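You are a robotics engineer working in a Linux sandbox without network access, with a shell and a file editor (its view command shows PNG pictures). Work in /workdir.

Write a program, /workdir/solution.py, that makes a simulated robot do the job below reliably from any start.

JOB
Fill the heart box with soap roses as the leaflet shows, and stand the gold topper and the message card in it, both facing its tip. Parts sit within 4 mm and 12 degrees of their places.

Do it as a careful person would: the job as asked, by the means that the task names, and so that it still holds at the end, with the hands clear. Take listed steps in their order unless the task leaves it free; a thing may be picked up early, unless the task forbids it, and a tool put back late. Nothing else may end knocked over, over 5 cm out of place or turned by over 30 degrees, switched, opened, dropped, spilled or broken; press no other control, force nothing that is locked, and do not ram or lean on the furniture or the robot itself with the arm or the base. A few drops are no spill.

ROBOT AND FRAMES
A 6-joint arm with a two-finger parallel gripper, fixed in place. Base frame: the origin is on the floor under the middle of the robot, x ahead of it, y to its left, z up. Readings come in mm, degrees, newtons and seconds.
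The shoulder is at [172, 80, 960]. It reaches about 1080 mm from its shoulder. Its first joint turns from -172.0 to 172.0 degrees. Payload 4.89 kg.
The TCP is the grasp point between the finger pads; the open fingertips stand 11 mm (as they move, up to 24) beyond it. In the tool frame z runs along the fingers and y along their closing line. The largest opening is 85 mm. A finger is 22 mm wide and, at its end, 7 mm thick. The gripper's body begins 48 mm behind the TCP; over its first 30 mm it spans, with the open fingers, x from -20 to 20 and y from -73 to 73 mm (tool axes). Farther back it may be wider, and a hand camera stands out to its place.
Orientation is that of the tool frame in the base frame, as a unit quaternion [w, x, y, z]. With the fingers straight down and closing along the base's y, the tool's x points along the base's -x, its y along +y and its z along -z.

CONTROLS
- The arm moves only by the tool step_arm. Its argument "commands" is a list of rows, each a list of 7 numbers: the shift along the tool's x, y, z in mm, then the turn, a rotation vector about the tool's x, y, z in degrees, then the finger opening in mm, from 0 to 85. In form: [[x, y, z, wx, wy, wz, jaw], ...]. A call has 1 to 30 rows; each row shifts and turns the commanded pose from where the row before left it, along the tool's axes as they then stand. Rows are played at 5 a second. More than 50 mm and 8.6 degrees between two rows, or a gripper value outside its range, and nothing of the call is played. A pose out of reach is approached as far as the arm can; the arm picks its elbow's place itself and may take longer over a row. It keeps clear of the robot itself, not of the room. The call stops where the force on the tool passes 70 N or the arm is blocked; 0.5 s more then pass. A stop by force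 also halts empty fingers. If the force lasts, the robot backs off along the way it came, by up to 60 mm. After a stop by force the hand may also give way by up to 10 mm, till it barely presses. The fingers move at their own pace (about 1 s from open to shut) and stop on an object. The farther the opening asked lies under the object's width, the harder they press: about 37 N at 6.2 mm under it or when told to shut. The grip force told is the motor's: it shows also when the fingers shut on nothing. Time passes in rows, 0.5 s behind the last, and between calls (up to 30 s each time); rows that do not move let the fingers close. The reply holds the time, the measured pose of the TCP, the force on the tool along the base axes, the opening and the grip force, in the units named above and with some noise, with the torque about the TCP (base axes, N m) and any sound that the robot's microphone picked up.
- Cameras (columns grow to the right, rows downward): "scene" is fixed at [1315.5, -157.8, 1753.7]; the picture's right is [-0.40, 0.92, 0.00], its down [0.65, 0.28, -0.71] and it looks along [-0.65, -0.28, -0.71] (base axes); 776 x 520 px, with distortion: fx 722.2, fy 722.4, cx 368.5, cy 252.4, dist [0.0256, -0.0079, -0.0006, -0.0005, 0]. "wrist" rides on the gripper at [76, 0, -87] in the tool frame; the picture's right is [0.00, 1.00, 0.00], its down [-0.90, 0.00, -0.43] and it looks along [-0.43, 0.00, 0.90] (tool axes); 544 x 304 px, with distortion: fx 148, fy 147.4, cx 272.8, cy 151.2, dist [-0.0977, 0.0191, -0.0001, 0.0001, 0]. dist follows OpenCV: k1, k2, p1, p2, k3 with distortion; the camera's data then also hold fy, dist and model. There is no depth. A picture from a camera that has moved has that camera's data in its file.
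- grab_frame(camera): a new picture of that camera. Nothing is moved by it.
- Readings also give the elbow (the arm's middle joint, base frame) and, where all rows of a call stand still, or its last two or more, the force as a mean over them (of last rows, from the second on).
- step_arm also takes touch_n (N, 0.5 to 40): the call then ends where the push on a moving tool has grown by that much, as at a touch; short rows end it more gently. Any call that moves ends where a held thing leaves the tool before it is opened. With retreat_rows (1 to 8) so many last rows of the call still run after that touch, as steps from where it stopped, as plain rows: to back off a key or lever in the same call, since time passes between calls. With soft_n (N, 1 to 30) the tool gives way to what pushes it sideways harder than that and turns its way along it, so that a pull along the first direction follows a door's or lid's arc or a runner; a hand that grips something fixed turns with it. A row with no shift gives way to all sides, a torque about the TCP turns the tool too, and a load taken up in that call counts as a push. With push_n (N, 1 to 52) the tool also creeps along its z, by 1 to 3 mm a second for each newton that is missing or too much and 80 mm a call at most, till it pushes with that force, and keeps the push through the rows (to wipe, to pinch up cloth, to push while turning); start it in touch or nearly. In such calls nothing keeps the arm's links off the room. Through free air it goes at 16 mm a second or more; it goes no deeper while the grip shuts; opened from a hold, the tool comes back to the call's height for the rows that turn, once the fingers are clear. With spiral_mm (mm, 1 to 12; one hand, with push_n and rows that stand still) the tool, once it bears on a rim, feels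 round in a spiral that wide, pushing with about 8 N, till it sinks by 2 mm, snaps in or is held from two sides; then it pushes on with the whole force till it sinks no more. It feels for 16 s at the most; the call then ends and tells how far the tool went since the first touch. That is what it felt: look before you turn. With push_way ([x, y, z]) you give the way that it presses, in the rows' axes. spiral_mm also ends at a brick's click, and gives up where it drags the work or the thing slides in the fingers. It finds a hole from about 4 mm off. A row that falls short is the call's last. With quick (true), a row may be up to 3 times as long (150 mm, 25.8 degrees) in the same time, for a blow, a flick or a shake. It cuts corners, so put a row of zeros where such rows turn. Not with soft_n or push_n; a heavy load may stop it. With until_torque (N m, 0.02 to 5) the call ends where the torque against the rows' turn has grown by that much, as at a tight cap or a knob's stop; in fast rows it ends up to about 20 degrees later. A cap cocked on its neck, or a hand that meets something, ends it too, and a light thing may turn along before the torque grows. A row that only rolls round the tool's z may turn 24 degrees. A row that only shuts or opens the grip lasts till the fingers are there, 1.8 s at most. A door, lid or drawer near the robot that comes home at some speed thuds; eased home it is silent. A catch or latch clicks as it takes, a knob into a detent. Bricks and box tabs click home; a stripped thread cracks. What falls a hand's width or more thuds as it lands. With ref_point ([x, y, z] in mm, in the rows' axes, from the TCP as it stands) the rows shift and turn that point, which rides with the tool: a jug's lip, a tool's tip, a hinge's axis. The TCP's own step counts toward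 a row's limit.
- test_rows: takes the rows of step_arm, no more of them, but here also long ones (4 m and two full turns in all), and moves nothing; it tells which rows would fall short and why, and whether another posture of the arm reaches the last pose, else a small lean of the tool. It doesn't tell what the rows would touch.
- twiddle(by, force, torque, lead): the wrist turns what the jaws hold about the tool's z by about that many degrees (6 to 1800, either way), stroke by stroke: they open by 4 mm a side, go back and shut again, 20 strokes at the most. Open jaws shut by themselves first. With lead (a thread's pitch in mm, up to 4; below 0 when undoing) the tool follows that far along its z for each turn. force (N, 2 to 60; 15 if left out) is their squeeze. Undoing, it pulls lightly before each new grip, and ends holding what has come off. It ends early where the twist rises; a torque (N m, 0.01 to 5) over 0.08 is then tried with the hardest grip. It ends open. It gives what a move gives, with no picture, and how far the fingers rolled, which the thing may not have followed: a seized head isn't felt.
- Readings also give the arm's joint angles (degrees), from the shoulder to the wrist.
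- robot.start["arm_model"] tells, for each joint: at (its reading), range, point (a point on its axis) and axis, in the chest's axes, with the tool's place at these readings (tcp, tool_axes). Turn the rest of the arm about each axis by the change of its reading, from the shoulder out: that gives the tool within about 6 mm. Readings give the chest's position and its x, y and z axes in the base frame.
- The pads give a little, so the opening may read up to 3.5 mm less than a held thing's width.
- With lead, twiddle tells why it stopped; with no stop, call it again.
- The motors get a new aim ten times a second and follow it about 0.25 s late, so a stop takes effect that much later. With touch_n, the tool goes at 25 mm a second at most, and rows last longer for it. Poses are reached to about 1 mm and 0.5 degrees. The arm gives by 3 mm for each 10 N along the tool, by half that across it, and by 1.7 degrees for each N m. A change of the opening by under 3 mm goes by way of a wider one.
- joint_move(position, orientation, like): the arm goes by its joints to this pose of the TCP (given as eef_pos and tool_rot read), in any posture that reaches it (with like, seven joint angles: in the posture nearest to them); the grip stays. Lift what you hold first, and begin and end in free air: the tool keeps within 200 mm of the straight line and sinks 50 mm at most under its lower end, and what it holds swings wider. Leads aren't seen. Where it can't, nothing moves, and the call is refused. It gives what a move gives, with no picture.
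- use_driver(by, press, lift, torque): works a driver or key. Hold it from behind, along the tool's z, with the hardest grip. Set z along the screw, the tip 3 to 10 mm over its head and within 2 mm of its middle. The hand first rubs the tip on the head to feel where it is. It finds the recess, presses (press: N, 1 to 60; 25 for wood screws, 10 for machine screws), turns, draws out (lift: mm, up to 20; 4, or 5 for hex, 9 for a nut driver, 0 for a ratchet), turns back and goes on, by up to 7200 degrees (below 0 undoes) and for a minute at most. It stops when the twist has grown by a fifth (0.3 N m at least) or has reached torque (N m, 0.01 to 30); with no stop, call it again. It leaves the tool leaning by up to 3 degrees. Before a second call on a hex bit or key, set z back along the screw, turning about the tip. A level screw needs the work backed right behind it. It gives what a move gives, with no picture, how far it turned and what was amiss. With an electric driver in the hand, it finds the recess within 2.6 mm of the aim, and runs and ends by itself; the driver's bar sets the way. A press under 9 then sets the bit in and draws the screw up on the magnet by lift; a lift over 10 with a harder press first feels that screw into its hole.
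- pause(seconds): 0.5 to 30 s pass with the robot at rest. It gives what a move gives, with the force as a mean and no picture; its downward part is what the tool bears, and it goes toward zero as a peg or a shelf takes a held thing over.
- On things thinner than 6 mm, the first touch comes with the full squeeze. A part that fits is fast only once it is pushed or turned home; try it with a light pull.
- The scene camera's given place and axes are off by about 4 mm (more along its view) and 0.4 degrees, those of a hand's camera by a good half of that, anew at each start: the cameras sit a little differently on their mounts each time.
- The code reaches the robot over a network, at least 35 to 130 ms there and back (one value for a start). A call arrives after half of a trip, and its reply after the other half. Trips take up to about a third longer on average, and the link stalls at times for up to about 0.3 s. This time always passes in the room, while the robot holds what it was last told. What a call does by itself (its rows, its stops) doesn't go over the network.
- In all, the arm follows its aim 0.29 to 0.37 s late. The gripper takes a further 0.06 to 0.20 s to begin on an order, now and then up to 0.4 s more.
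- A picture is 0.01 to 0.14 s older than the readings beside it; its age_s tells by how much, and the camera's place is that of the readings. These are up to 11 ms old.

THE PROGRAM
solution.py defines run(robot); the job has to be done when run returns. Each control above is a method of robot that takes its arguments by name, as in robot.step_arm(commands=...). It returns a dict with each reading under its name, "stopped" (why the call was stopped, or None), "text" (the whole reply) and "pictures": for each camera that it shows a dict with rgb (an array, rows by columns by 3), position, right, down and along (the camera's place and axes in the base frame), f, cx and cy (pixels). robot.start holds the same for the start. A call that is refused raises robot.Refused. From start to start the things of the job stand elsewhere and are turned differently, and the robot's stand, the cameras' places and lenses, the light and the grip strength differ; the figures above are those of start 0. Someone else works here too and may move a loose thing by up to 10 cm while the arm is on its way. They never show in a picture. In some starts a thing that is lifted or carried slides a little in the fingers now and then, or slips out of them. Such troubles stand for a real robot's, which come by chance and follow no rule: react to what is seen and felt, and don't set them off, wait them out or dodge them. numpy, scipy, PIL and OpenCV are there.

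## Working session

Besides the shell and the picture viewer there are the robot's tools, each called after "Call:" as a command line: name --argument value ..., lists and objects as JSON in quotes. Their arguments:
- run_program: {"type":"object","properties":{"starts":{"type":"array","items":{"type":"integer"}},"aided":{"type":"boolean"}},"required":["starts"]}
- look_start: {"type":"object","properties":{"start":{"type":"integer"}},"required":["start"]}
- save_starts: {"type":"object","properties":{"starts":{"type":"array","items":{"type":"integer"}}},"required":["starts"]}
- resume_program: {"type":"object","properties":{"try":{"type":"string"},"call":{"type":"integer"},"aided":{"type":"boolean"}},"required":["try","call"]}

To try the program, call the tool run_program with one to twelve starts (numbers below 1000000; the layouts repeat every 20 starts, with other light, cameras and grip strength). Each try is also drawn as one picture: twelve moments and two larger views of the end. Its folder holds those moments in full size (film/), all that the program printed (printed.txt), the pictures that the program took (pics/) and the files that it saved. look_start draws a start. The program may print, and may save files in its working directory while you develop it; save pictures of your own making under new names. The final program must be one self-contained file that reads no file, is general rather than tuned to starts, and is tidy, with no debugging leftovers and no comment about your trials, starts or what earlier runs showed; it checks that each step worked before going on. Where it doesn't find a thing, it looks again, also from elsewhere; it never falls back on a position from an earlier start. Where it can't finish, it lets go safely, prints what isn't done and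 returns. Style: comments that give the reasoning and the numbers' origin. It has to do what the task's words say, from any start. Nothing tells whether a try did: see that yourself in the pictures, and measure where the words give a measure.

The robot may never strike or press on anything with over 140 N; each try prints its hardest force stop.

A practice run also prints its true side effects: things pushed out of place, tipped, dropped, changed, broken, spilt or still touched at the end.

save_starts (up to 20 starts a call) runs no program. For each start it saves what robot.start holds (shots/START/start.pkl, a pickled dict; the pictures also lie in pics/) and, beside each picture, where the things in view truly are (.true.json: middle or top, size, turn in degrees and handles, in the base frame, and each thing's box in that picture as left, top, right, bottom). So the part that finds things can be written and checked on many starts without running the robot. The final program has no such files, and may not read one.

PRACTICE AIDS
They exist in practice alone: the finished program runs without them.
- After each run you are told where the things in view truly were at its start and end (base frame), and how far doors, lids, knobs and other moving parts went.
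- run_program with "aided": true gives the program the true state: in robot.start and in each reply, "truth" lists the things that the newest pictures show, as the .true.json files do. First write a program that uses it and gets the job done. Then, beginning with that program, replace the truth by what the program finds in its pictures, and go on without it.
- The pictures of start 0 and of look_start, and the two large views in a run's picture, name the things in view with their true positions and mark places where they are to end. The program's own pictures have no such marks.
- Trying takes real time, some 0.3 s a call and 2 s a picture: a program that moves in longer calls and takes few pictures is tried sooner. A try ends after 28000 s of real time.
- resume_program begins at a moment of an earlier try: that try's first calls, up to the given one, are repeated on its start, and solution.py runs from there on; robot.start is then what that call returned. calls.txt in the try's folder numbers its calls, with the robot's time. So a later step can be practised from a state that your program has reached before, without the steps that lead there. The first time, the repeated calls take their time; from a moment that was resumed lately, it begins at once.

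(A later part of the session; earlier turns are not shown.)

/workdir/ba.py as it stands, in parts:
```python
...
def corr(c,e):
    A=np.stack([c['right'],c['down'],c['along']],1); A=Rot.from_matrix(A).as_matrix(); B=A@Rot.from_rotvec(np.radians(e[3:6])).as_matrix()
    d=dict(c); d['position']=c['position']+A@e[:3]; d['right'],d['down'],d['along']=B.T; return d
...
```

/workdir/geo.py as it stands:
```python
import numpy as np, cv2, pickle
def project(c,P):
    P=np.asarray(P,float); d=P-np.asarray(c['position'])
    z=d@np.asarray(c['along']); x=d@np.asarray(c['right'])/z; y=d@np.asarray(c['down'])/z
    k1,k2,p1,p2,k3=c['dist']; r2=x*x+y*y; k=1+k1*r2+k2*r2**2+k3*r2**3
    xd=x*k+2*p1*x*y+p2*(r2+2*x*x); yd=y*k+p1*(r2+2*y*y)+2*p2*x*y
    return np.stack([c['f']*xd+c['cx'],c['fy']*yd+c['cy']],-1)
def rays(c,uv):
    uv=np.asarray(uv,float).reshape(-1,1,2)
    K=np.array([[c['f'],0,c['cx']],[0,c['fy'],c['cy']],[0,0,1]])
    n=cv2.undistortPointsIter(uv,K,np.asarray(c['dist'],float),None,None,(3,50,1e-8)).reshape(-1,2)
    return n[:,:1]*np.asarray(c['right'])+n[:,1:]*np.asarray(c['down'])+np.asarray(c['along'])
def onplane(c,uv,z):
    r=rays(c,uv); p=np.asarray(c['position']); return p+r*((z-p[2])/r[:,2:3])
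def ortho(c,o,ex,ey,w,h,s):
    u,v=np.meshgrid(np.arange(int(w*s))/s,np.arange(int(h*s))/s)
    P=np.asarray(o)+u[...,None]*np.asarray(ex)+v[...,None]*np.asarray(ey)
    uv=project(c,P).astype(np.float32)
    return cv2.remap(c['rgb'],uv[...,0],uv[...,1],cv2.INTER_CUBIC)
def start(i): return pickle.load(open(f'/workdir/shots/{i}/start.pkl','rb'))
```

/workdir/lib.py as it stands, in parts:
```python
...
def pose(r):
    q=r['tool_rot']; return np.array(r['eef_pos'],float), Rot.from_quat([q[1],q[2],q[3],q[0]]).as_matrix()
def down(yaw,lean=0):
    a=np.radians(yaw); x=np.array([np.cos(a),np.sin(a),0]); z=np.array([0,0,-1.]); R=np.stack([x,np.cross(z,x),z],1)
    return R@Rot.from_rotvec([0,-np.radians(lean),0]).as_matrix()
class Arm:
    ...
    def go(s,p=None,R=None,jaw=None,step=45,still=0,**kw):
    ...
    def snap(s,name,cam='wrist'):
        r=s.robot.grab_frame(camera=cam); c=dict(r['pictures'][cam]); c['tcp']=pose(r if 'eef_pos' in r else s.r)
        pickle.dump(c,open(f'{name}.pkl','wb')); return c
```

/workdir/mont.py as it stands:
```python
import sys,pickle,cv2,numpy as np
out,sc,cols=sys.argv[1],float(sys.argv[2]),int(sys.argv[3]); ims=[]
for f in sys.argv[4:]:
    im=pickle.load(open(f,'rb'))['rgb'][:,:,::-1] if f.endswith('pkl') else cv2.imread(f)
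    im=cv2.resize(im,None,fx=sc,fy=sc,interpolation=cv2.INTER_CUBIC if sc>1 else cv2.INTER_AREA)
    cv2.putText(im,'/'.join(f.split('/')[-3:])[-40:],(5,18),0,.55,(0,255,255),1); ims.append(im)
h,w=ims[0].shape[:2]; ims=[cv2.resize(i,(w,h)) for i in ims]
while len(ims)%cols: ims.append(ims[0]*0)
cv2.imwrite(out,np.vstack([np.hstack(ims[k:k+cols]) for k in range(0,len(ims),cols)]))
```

View /workdir/runs/006_start1/film.png

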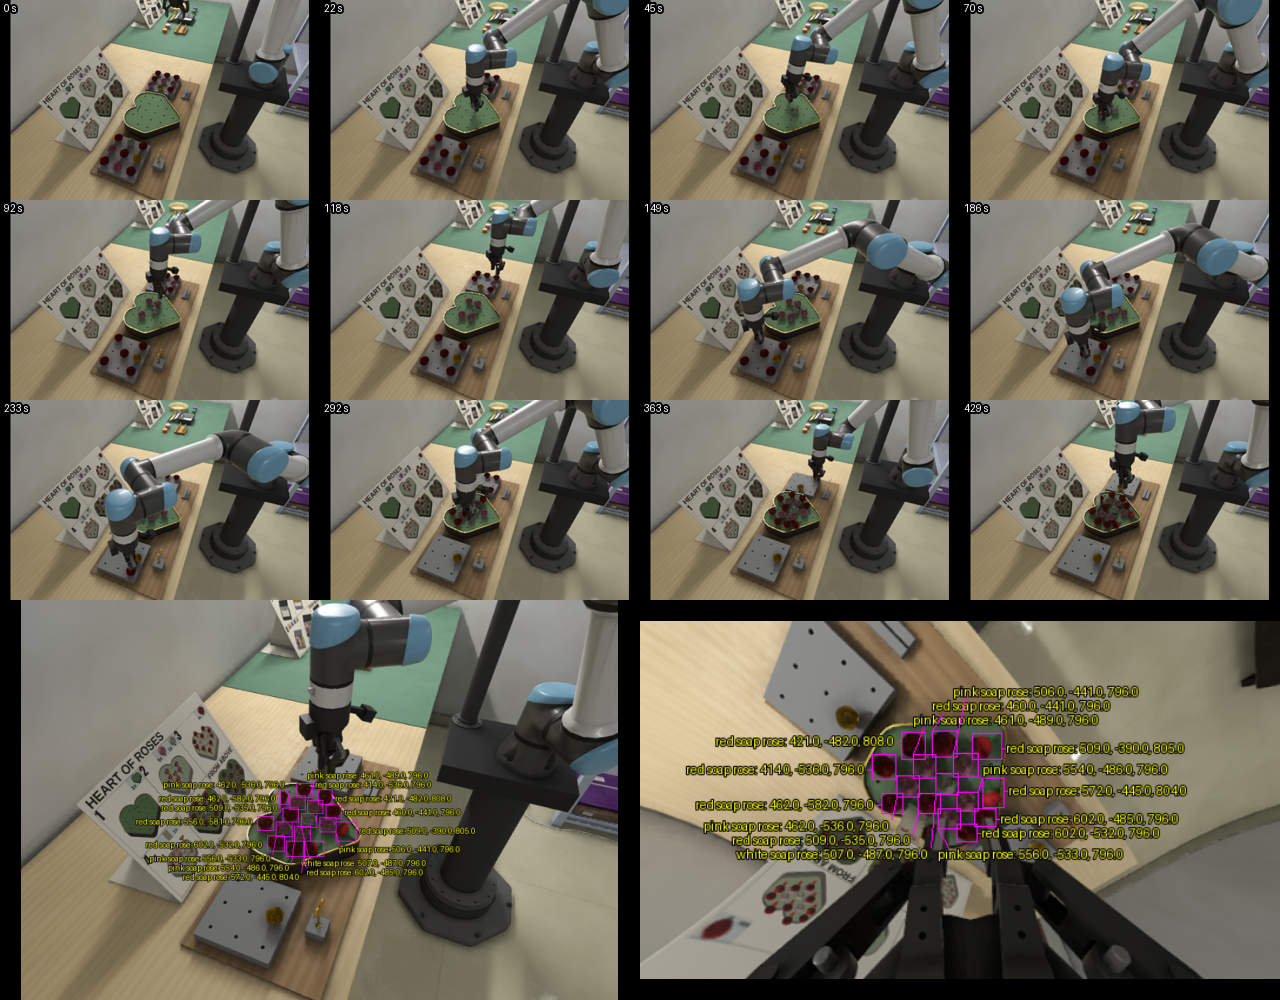

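```bash
cd /workdir; grep -B3 -A1 "^go.*left the tool" runs/006_start1/printed.txt | cut -c1-200; A=runs/006_start0; B=runs/006_start1; python3 mont.py v/a.png 1.2 3 $A/card0.pkl $A/card1.pkl $A/end.pkl $B/top0.pkl $B/top1.pkl $B/end.pkl $B/r10.pkl $B/r11.pkl $B/r15.pkl; ls $A/film
```

```text
go t=385.8 [ 734.6 -381.1  848.4] err [ 0.5  0.1 -1.1] [0.11 0.23 0.  ] w 30.2 0.1 F [-0.3, 0.2, 0.3] [0.0, -0.02, 0.01] None []
go t=386.7 [ 734.5 -380.1  849.1] err [ 0.4  0.2 -0.5] [0.11 0.23 0.  ] w 30.2 0.0 F [-0.4, -0.6, 0.2] [-0.02, -0.01, 0.05] None []
go t=389.1 [ 734.5 -380.1  849.1] err [ 0.4  0.2 -0.5] [0.11 0.23 0.  ] w 2.6 37.2 F [0.1, -0.2, -0.2] [0.01, 0.01, -0.02] None []
go t=391.0 [ 734.5 -380.1  989.1] err [ 0.6  1.8 -0.2] [0.   0.11 0.  ] w 0.2 34.4 F [0.0, -0.7, 0.2] [0.0, 0.04, 0.01] stopped in row 5: the held thing left the tool; the commanded pose is now the me
time_s: 391.0
00_0s.png
01_23s.png
02_45s.png
03_71s.png
04_97s.png
05_122s.png
06_152s.png
07_189s.png
08_235s.png
09_292s.png
10_362s.png
11_433s.png
```

View /workdir/v/a.png

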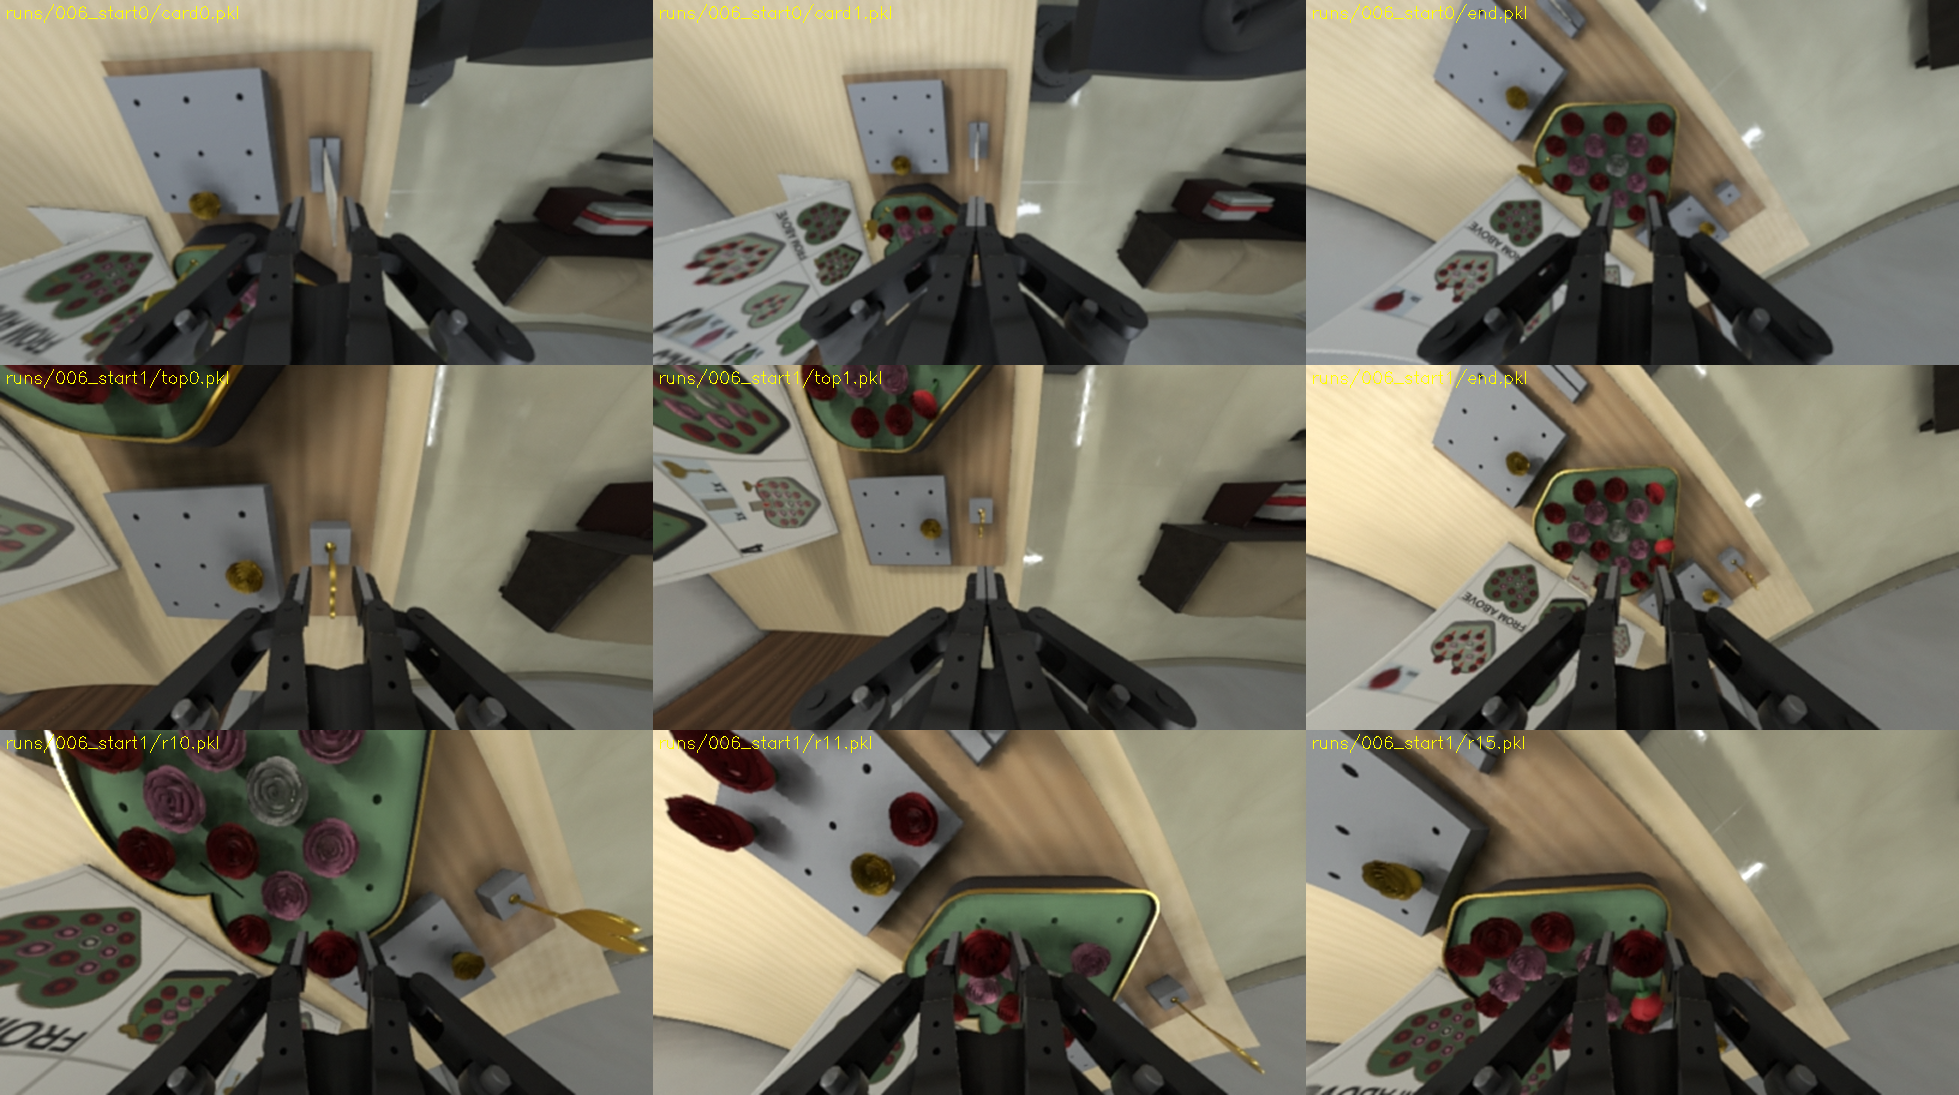

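```bash
cd /workdir; sed -i "1i LOG=open('log.txt','w')\ndef print(*a): LOG.write(' '.join(map(str,a))+'\\\\n'); LOG.flush()" lib.py; cat lib.py > solution.py; cat >> solution.py <<'E'
def fine(a,p,R,tol=.4,n=6):
    p=np.array(p,float); a.go(p,R,step=30)
    for k in range(n):
        pm,Rm=pose(a.r); e=p-pm
        if np.hypot(*e[:2])<tol: break
        a.go(a.p+e)
def raw(a,rows,**kw):
    a.r=a.robot.step_arm(commands=rows,**kw); a.p,a.R=pose(a.r)
    print('RAW',kw,a.r['time_s'],a.p,np.degrees(Rot.from_matrix(a.R@down(180).T).as_rotvec()).round(1),a.r['ft_force'],a.r['gripper_width'],a.r['stopped'],'|',a.r['text'].split('\n')[12:])
def run(robot):
    a=Arm(robot)
    a.go([510,-450,1000],down(135)); a.go([510,-450,900])
    rng=np.random.default_rng(0)
    for L,n,kw in [(.03,1,{}),(.2,1,{}),(1,1,{}),(5,1,{}),(20,1,{}),(.2,5,{}),(2,1,dict(touch_n=5))]:
        E=[pose(a.r)[0]-a.p]
        for k in range(12):
            a.go(a.p+[0,0,L*n*(-1)**k],step=L*1.01,**kw); E.append(pose(a.r)[0]-a.p)
        print('NOISE',L,n,kw,np.diff(E,axis=0).std(0).round(2))
    R=down(135,13); p=np.array([700,-522,801.])+np.array([-.707,.707,0])*2.5
    a.go(p+[0,0,90],R,jaw=46); a.snap('p0'); fine(a,p+[0,0,26],R); a.snap('p1'); fine(a,p,R,n=1); a.snap('p2')
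    a.go(jaw=0,still=3); a.snap('p3'); a.go(a.p+[0,0,60],step=20); a.snap('p4'); a.snap('p4s','scene'); a.go(a.p+[0,0,30])
    h=p-[700,-522,774]+[510.3,-485.2,794]
    a.go(h+[0,0,70]); a.snap('p5'); fine(a,h+[3,2,25],R); a.snap('p6'); a.snap('p6s','scene')
    raw(a,[[0,0,0,0,0,0,0]]*2,push_n=8,spiral_mm=6,push_way=list(map(float,R.T@[0,0,-1]))); print('want',h); a.snap('p7')
    a.go(jaw=44,still=1); a.go(a.p+[0,0,70]); a.snap('p8'); a.go([510,-450,1000])
    R=down(180); p=np.array([285,-380,868.]); h=np.array([510.3,-568.4,888])
    a.go(p+[0,0,110],R,jaw=30); fine(a,p+[0,0,20],R); fine(a,p,R); a.go(jaw=0,still=3)
    a.go(a.p+[0,0,100],step=20); a.snap('k1'); a.go(h+[0,0,100]); a.snap('k2'); fine(a,h+[1,2,29],R); a.snap('k3')
    raw(a,[[0,0,0,0,0,0,0]]*2,push_n=6,spiral_mm=4); a.snap('k4')
    a.go(jaw=25,still=1); a.go(a.p+[0,0,70]); a.snap('k5')
E
```

```text
(no output)
```

Call:
run_program --starts '[2]' --aided true

```text
start 2: the program ran to its end; ended at 149 s after 143 calls; force stops 0; side effects: none; picture: runs/007_start2/film.png
truly, at the start (base frame, mm): red soap rose middle [700.0, -580.0, 776.0], turned 180.0 degrees; red soap rose middle [816.0, -580.0, 776.0], turned 180.0 degrees; red soap rose middle [758.0, -522.0, 776.0], turned 180.0 degrees; pink soap rose middle [758.0, -580.0, 776.0], turned 180.0 degrees; red soap rose middle [700.0, -464.0, 776.0], turned 180.0 degrees; pink soap rose middle [816.0, -522.0, 776.0], turned 180.0 degrees; red soap rose middle [816.0, -464.0, 776.0], turned 180.0 degrees; red soap rose middle [262.0, -580.0, 776.0], turned 180.0 degrees; pink soap rose middle [320.0, -580.0, 776.0], turned 180.0 degrees; white soap rose middle [700.0, -522.0, 776.0], turned 180.0 degrees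; pink soap rose middle [262.0, -522.0, 776.0], turned 180.0 degrees; red soap rose middle [204.0, -580.0, 776.0], turned 180.0 degrees; red soap rose middle [204.0, -522.0, 776.0], turned 180.0 degrees; pink soap rose middle [262.0, -464.0, 776.0], turned 180.0 degrees; red soap rose middle [320.0, -464.0, 776.0], turned 180.0 degrees; red soap rose middle [204.0, -464.0, 776.0], turned 180.0 degrees
truly, at the end (base frame, mm): red soap rose middle [700.0, -580.0, 776.0], turned -180.0 degrees; red soap rose middle [816.0, -580.0, 776.0], turned -180.0 degrees; red soap rose middle [758.0, -522.0, 776.0], turned -180.0 degrees; pink soap rose middle [758.0, -580.0, 776.0], turned -180.0 degrees; red soap rose middle [700.0, -464.0, 776.0], turned -180.0 degrees; pink soap rose middle [816.0, -522.0, 776.0], turned -180.0 degrees; red soap rose middle [816.0, -464.0, 776.0], turned -180.0 degrees; red soap rose middle [262.0, -580.0, 776.0], turned -180.0 degrees; pink soap rose middle [320.0, -580.0, 776.0], turned -180.0 degrees; white soap rose middle [514.0, -481.0, 796.0], turned -180.0 degrees; pink soap rose middle [262.0, -522.0, 776.0], turned -180.0 degrees; red soap rose middle [204.0, -580.0, 776.0], turned -180.0 degrees; red soap rose middle [204.0, -522.0, 776.0], turned -180.0 degrees; pink soap rose middle [262.0, -464.0, 776.0], turned -180.0 degrees; red soap rose middle [320.0, -464.0, 776.0], turned -180.0 degrees; red soap rose middle [204.0, -464.0, 776.0], turned -180.0 degrees
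```

```bash
cd /workdir; R=runs/007_start2; grep -E "NOISE|RAW|want" -B1 $R/log.txt | grep -v "^--" | grep -v "^go.*w 85" | cut -c1-420; cat > crop.py <<'E'
import sys,pickle,cv2,numpy as np
out=sys.argv[1]; x0,y0,x1,y1,sc,cols=map(int,sys.argv[2].split(',')); ims=[]
for f in sys.argv[3:]:
    im=pickle.load(open(f,'rb'))['rgb'][:,:,::-1] if f.endswith('pkl') else cv2.imread(f)
    im=cv2.resize(im[y0:y1,x0:x1],None,fx=sc,fy=sc,interpolation=cv2.INTER_CUBIC)
    cv2.putText(im,f.split('/')[-1][:-4],(3,14),0,.5,(0,255,255),1); ims.append(im)
while len(ims)%cols: ims.append(ims[0]*0)
cv2.imwrite(out,np.vstack([np.hstack(ims[k:k+cols]) for k in range(0,len(ims),cols)]))
E
python3 crop.py v/a.png 235,105,305,215,4,6 $R/p{0,1,3,4,5,6,7,8}.pkl $R/k{1,3,4,5}.pkl; python3 - <<'E'
from geo import *
ims=[]
for i in (3,12,13,2):
    s=start(i); c=s['pictures']['scene']; p=np.array(s['eef_pos']); u=project(c,p+[0,0,70]).astype(int)
    im=np.pad(c['rgb'][:,:,::-1],((200,200),(200,200),(0,0))).copy()
    for P in [s['pictures']['wrist']['position'],p]:
        cv2.circle(im,tuple(project(c,P).astype(int)+200),1,(0,0,255),-1)
    im=im[u[1]+130:u[1]+270,u[0]+130:u[0]+270]
    ims.append(cv2.resize((255*(im/255)**.6).astype(np.uint8),None,fx=3,fy=3,interpolation=cv2.INTER_CUBIC))
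cv2.imwrite('v/a.png',np.vstack([cv2.imread('v/a.png'),np.hstack(ims)]))
E
```

```text
NOISE 0.03 1 {} [0.09 0.   0.03]
NOISE 0.2 1 {} [0.37 0.09 0.55]
NOISE 1 1 {} [0.41 0.53 0.11]
NOISE 5 1 {} [0.14 0.17 0.54]
NOISE 20 1 {} [0.72 0.67 0.66]
NOISE 0.2 5 {} [0.51 0.51 0.69]
NOISE 2 1 {'touch_n': 5} [0.31 0.41 0.19]
go t=105.1 [ 511.5 -481.4  846. ] err [0.07 0.33 0.  ] [-0.03  0.07 -0.24] w 35.1 44.8 F [-0.6, 0.0, -0.6] [-0.02, 0.02, 0.03] None []
RAW {'push_n': 8, 'spiral_mm': 6, 'push_way': [0.224951054343865, 0.0, 0.9743700647852351]} 110.7 [ 510.2 -480.   820.9] [ -5.3 -12.1 -45. ] [-0.5, 0.3, 1.0] 35.1 stopped in row 2: it sank and bears again, or is held from two sides; the commanded pose is now the measured one | ['chest position: [0.0, 0.1, 960.0]', 'chest axes: [[1.0, 0.0, 0.0], [0.0, 1.0, 0.0], [0.0, 0.0, 1.0]]', 'stopped in row 2: it sank and bears 
want [ 508.5325 -483.4325  821.    ]
go t=136.8 [ 511.3 -566.4  917. ] err [-0.2 -0.2  0. ] [-0.23 -0.23  0.11] w 1.4 37.5 F [-0.1, -0.3, -0.2] [-0.01, -0.01, 0.03] None []
RAW {'push_n': 6, 'spiral_mm': 4} 146.3 [ 514.  -564.   887.8] [-0.3  0.   0.1] [0.3, 0.4, -0.5] 1.4 stopped in row 2: it sank and bears again, or is held from two sides; the commanded pose is now the measured one | ['chest position: [0.0, 0.1, 960.0]', 'chest axes: [[1.0, 0.0, 0.0], [0.0, 1.0, 0.0], [0.0, 0.0, 1.0]]', 'stopped in row 2: it sank and bears again, or is held from two sides; the commanded pose is now th
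```

View /workdir/v/a.png

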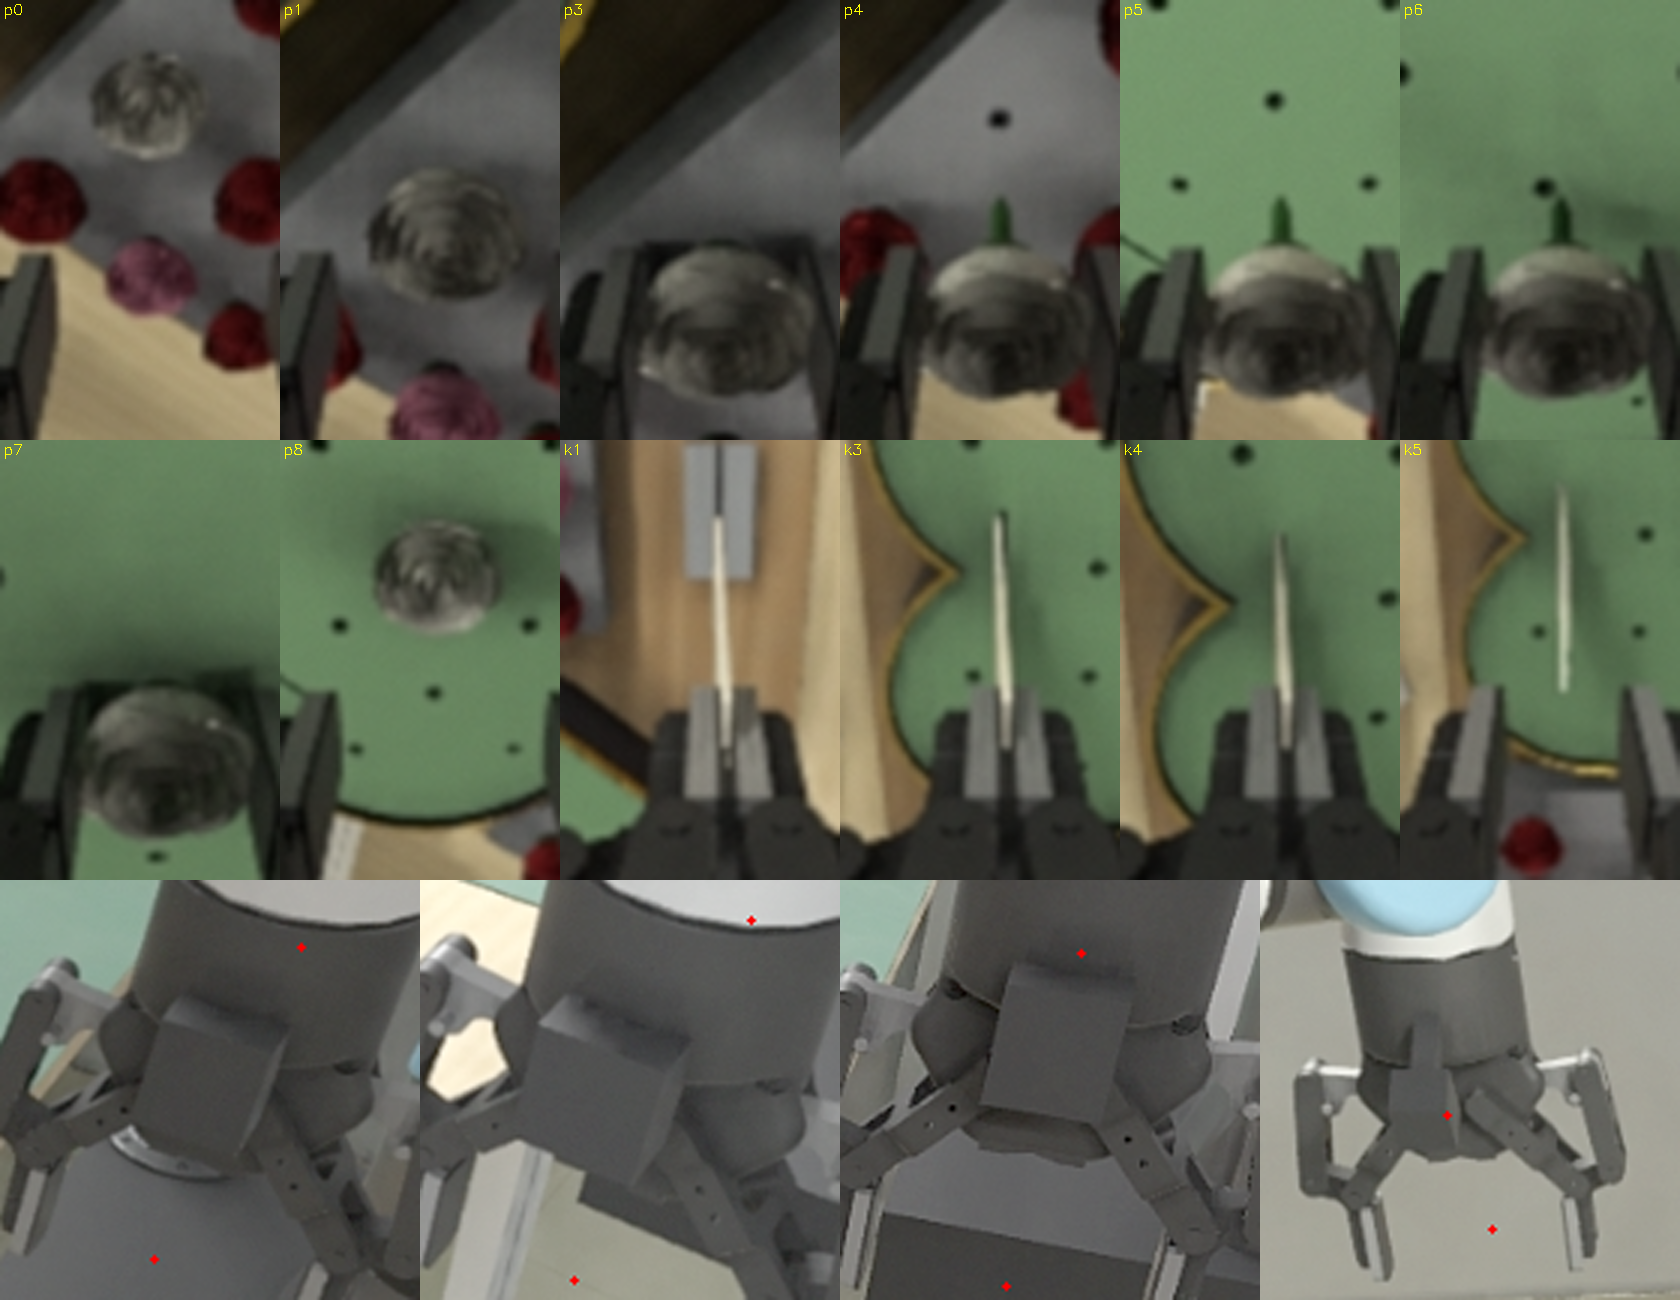

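```bash
cd /workdir; sed -n '16,54p' runs/007_start2/log.txt | cut -c1-95 | sed -E 's/go t=//; s/\[ ?510. +-450. +//' | awk 'NR%1==0' | cut -c1-62 | paste - - ; cat lib.py > solution.py; cat >> solution.py <<'E'
def run(robot):
    a=Arm(robot)
    a.go([560,-350,1000],down(135))
    a.go([720,-300,1100],down(110,-20),jaw=36); a.snap('h0','scene')
    c=robot.start['pictures']['scene']; v=a.p+[0,0,60]-c['position']; v/=np.linalg.norm(v); print(v)
    for k,(yaw) in enumerate([120,75,30,165,210]):
        a.go([720,-300,1100],down(yaw)); a.snap(f'h{k+1}','scene')
E
```

```text
14.9 900.2] err [-0.3  0.1 -1. ] [ 0.11 -0.04 -0.03] w 85.1 0.	15.8 900.] err [-0.5  0.3  0.2] [ 0.11 -0.04 -0.03] w 85.1 0.1
16.7 900.2] err [-0.5  0.3  0. ] [ 0.11 -0.04 -0.03] w 85.1 0.	17.6 900.] err [-0.5  0.3  0.2] [ 0.11 -0.04 -0.03] w 85.1 0.1
18.5 900.2] err [-0.5  0.3  0. ] [ 0.11 -0.04 -0.03] w 85.1 0.	19.4 900.] err [-0.5  0.2  0.2] [ 0.11 -0.04 -0.03] w 85.1 0.1
20.2 900.2] err [ 0.4  0.1 -0.1] [ 0.    0.   -0.03] w 85.1 0.	21.1 900.] err [0.4 0.1 0.1] [ 0.11 -0.04 -0.03] w 85.1 0.1 F 
22.0 900.2] err [0.4 0.3 1. ] [ 0.11 -0.04 -0.03] w 85.1 0.0 F	22.9 900.] err [-0.5  0.3  1.1] [ 0.11 -0.04 -0.03] w 85.1 0.1
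23.8 900.2] err [-0.5  0.3  0.9] [ 0.11 -0.04 -0.03] w 85.1 0.	24.7 900.] err [-0.5  0.4 -0.1] [ 0.11 -0.04 -0.03] w 85.1 0.1
NOISE 0.2 1 {} [0.37 0.09 0.55]	25.6 901.] err [0.5 0.1 0. ] [ 0.11 -0.04 -0.03] w 85.1 0.1 F 
26.5 900.] err [ 0.5 -0.1  0.1] [ 0.11 -0.04 -0.03] w 85.1 0.1	27.4 901.] err [0.6 0.4 0.1] [ 0.11 -0.04 -0.03] w 85.1 0.1 F 
28.2 900.] err [0.6 0.2 0.2] [ 0.11 -0.04 -0.03] w 85.1 0.0 F 	29.1 901.] err [0.3 0.3 0.1] [ 0.11 -0.04 -0.03] w 85.1 0.2 F 
30.0 900.] err [-0.5 -0.4  0. ] [ 0.11 -0.04 -0.03] w 85.1 0.0	30.9 901.] err [-0.3 -0.4  0.2] [ 0.11 -0.04 -0.03] w 85.1 0.1
31.8 900.] err [-0.5 -0.5  0.3] [ 0.11 -0.04 -0.03] w 85.1 0.1	32.7 901.] err [-0.2  0.7  0.2] [ 0.    0.   -0.03] w 85.1 0.1
33.6 900.] err [-0.4  0.6  0.3] [ 0.11 -0.04 -0.03] w 85.1 0.1	34.5 901.] err [-0.6 -0.4  0.2] [ 0.11 -0.04 -0.03] w 85.1 0.1
35.4 900.] err [-0.5 -0.4  0.4] [ 0.11 -0.04 -0.03] w 85.1 0.1	NOISE 1 1 {} [0.41 0.53 0.11]
36.3 905.] err [-0.5 -0.4  0.4] [ 0.11 -0.04 -0.03] w 85.1 0.1	37.2 900.] err [-0.5 -0.3  0.1] [ 0.11 -0.04 -0.03] w 85.1 0.2
38.0 905.] err [-0.4 -0.1  0.1] [ 0.06 -0.15 -0.03] w 85.1 0.0	38.9 900.] err [-0.3 -0.2  0.2] [ 0.11 -0.04 -0.03] w 85.1 0.0
39.8 905.] err [-0.3 -0.2  0.2] [-0.04 -0.11 -0.03] w 85.1 0.0	40.7 900.] err [-0.4 -0.1 -1. ] [ 0.11 -0.04 -0.03] w 85.1 0.0
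41.6 905.] err [-0.7 -0.1 -0.9] [ 0.11 -0.04 -0.03] w 85.1 0.1	42.5 900.] err [-0.4  0.1 -0.7] [ 0.11 -0.04 -0.03] w 85.1 0.1
43.4 905.] err [-0.4 -0.2 -0.9] [ 0.11 -0.04 -0.03] w 85.1 0.1	44.2 900.] err [-0.2 -0.1  0. ] [ 0.11 -0.04 -0.03] w 85.1 0.1
45.1 905.] err [-0.1  0.1 -0.7] [ 0.11 -0.04 -0.03] w 85.1 0.0	46.0 900.] err [-0.1 -0.2  0.1] [ 0.11 -0.04 -0.03] w 85.1 0.1
NOISE 5 1 {} [0.14 0.17 0.54]	
```

Call:
run_program --starts '[13]' --aided true

```text
start 13: the program ran to its end; ended at 16 s after 13 calls; force stops 0; side effects: none; picture: runs/008_start13/film.png
truly, at the start (base frame, mm): red soap rose middle [700.0, -580.0, 776.0], turned 180.0 degrees; red soap rose middle [816.0, -580.0, 776.0], turned 180.0 degrees; red soap rose middle [758.0, -522.0, 776.0], turned 180.0 degrees; pink soap rose middle [758.0, -580.0, 776.0], turned 180.0 degrees; red soap rose middle [700.0, -464.0, 776.0], turned 180.0 degrees; pink soap rose middle [816.0, -522.0, 776.0], turned 180.0 degrees; red soap rose middle [816.0, -464.0, 776.0], turned 180.0 degrees; red soap rose middle [262.0, -580.0, 776.0], turned 180.0 degrees; pink soap rose middle [320.0, -580.0, 776.0], turned 180.0 degrees; white soap rose middle [700.0, -522.0, 776.0], turned 180.0 degrees; pink soap rose middle [262.0, -522.0, 776.0], turned 180.0 degrees; red soap rose middle [204.0, -580.0, 776.0], turned 180.0 degrees; red soap rose middle [204.0, -522.0, 776.0], turned 180.0 degrees; pink soap rose middle [262.0, -464.0, 776.0], turned 180.0 degrees; red soap rose middle [320.0, -464.0, 776.0], turned 180.0 degrees; red soap rose middle [204.0, -464.0, 776.0], turned 180.0 degrees
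truly, at the end (base frame, mm): red soap rose middle [700.0, -580.0, 776.0], turned 180.0 degrees; red soap rose middle [816.0, -580.0, 776.0], turned 180.0 degrees; red soap rose middle [758.0, -522.0, 776.0], turned 180.0 degrees; pink soap rose middle [758.0, -580.0, 776.0], turned 180.0 degrees; red soap rose middle [700.0, -464.0, 776.0], turned 180.0 degrees; pink soap rose middle [816.0, -522.0, 776.0], turned 180.0 degrees; red soap rose middle [816.0, -464.0, 776.0], turned 180.0 degrees; red soap rose middle [262.0, -580.0, 776.0], turned 180.0 degrees; pink soap rose middle [320.0, -580.0, 776.0], turned 180.0 degrees; white soap rose middle [700.0, -522.0, 776.0], turned 180.0 degrees; pink soap rose middle [262.0, -522.0, 776.0], turned 180.0 degrees; red soap rose middle [204.0, -580.0, 776.0], turned 180.0 degrees; red soap rose middle [204.0, -522.0, 776.0], turned 180.0 degrees; pink soap rose middle [262.0, -464.0, 776.0], turned 180.0 degrees; red soap rose middle [320.0, -464.0, 776.0], turned 180.0 degrees; red soap rose middle [204.0, -464.0, 776.0], turned 180.0 degrees
```

```bash
cd /workdir; python3 - <<'E'
from geo import *
ims=[]
for k in range(6):
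    c=pickle.load(open(f'runs/008_start13/h{k}.pkl','rb')); p,R=c['tcp']
    # cut through the tool plane that faces the camera best
    v=p-c['position']; ax=0 if abs(v@R[:,1])>abs(v@R[:,0]) else 1
    im=ortho(c,p-120*R[:,ax]-200*R[:,2],R[:,ax],R[:,2],240,240,2.5)[:,:,::-1]
    im=(255*(im/255)**.6).astype(np.uint8).copy()
    for j in range(0,240,20):
        cv2.putText(im,str(j-120),(int(j*2.5)-8,595),0,.35,(0,0,255),1); cv2.line(im,(int(j*2.5),575),(int(j*2.5),583),(0,0,255))
        cv2.putText(im,str(j-200),(10,int(j*2.5)+4),0,.35,(0,0,255),1); cv2.line(im,(0,int(j*2.5)),(8,int(j*2.5)),(0,0,255))
    cv2.putText(im,'xy'[ax],(560,20),0,.7,(0,0,255),2); ims.append(im)
cv2.imwrite('v/a.png',np.vstack([np.hstack(ims[:3]),np.hstack(ims[3:])]))
E
```

```text
(no output)
```

View /workdir/v/a.png

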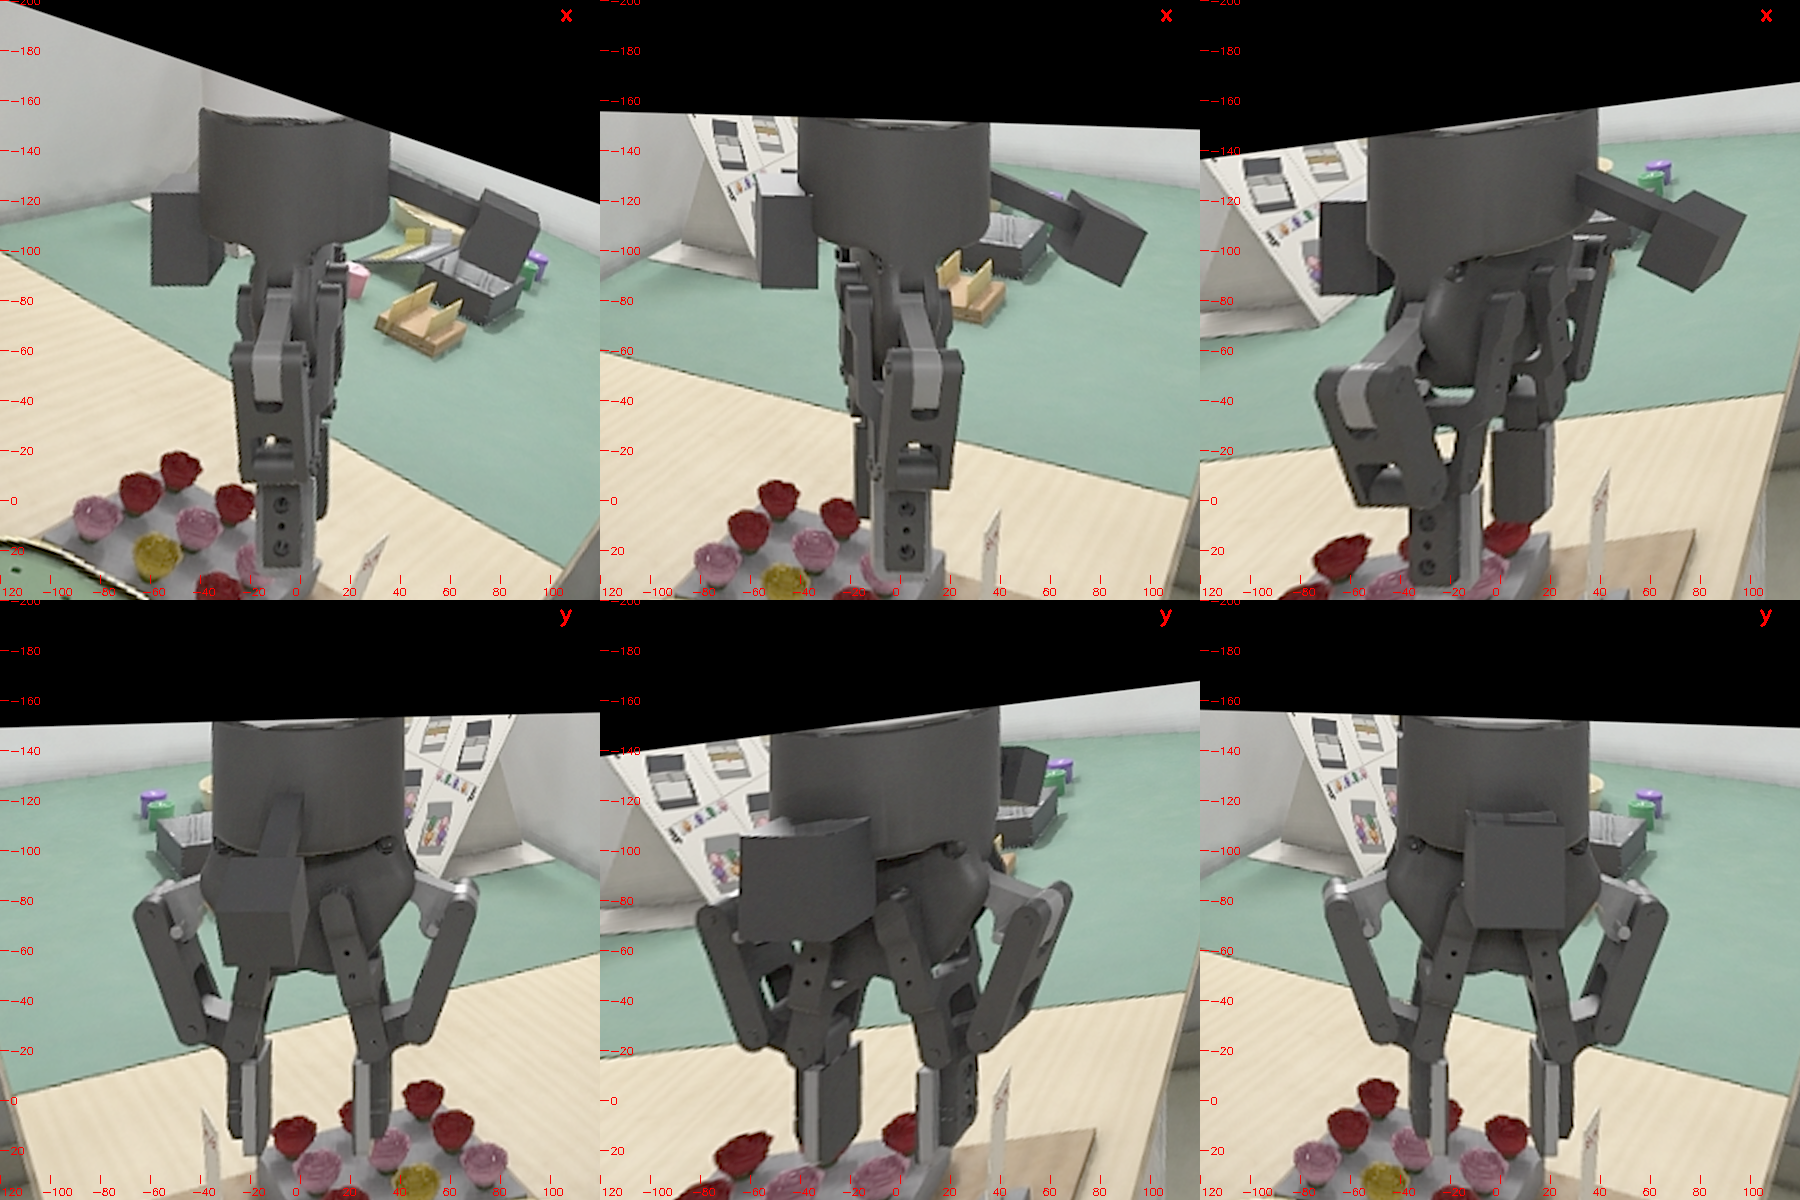

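```bash
cd /workdir; python3 - <<'E'
from ba import *
e=np.load('e0.npy')
c=corr(pickle.load(open('runs/003_start0/high.pkl','rb')),e)
im=ortho(c,[510.3-160,-485.2-160,794],[1,0,0],[0,1,0],320,320,2).astype(float)
m=((im[...,1]>1.12*im[...,0])&(im[...,1]>1.1*im[...,2])).astype(np.uint8)
cn=max(cv2.findContours(m,cv2.RETR_EXTERNAL,cv2.CHAIN_APPROX_NONE)[0],key=len)
print((cv2.approxPolyDP(cn,3,True)[:,0]/2-160).tolist())
E
cat lib.py > solution.py; cat >> solution.py <<'E'
def above(a,name,cam,yaw,lean=-25):
    R=down(yaw,lean); a.go(np.array(cam)-R@[76,0,-87],R,still=2); a.snap(name)
def run(robot):
    a=Arm(robot); B=np.array([510,-485,794.])
    a.go([510,-450,1020],down(135))
    above(a,'o0',B+[0,0,340],88,-10); above(a,'o1',B+[0,0,340],178,-10)
    above(a,'c0',B+[-60,0,220],193,0); above(a,'c1',B+[-90,90,170],133,20); above(a,'c2',B+[0,0,230],133,-20); above(a,'c3',B+[20,60,220],73,0)
    above(a,'rA',[758,-522,1010],143,-5)
    above(a,'t0',[735,-380,1000],150,-5)
    above(a,'rB',[262,-522,1010],111,-5)
    above(a,'k0',[285,-380,1010],120,-5)
    a.go([285,-360,905],down(90,20),still=2); a.snap('k1')
E
```

```text
[[82.5, -126.0], [62.5, -130.5], [38.5, -128.0], [24.5, -122.5], [4.0, -104.5], [-1.5, -103.5], [-20.0, -119.5], [-36.5, -127.0], [-58.0, -129.5], [-71.5, -128.0], [-86.0, -123.0], [-99.0, -114.5], [-109.5, -102.5], [-116.5, -89.5], [-121.0, -73.0], [-128.0, -14.5], [-123.0, 5.0], [-100.0, 32.5], [-24.5, 111.0], [-5.5, 125.0], [6.5, 125.0], [19.0, 117.0], [119.0, 14.5], [130.0, -3.0], [131.0, -31.0], [121.0, -84.0], [116.5, -94.5], [105.5, -110.0]]
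```

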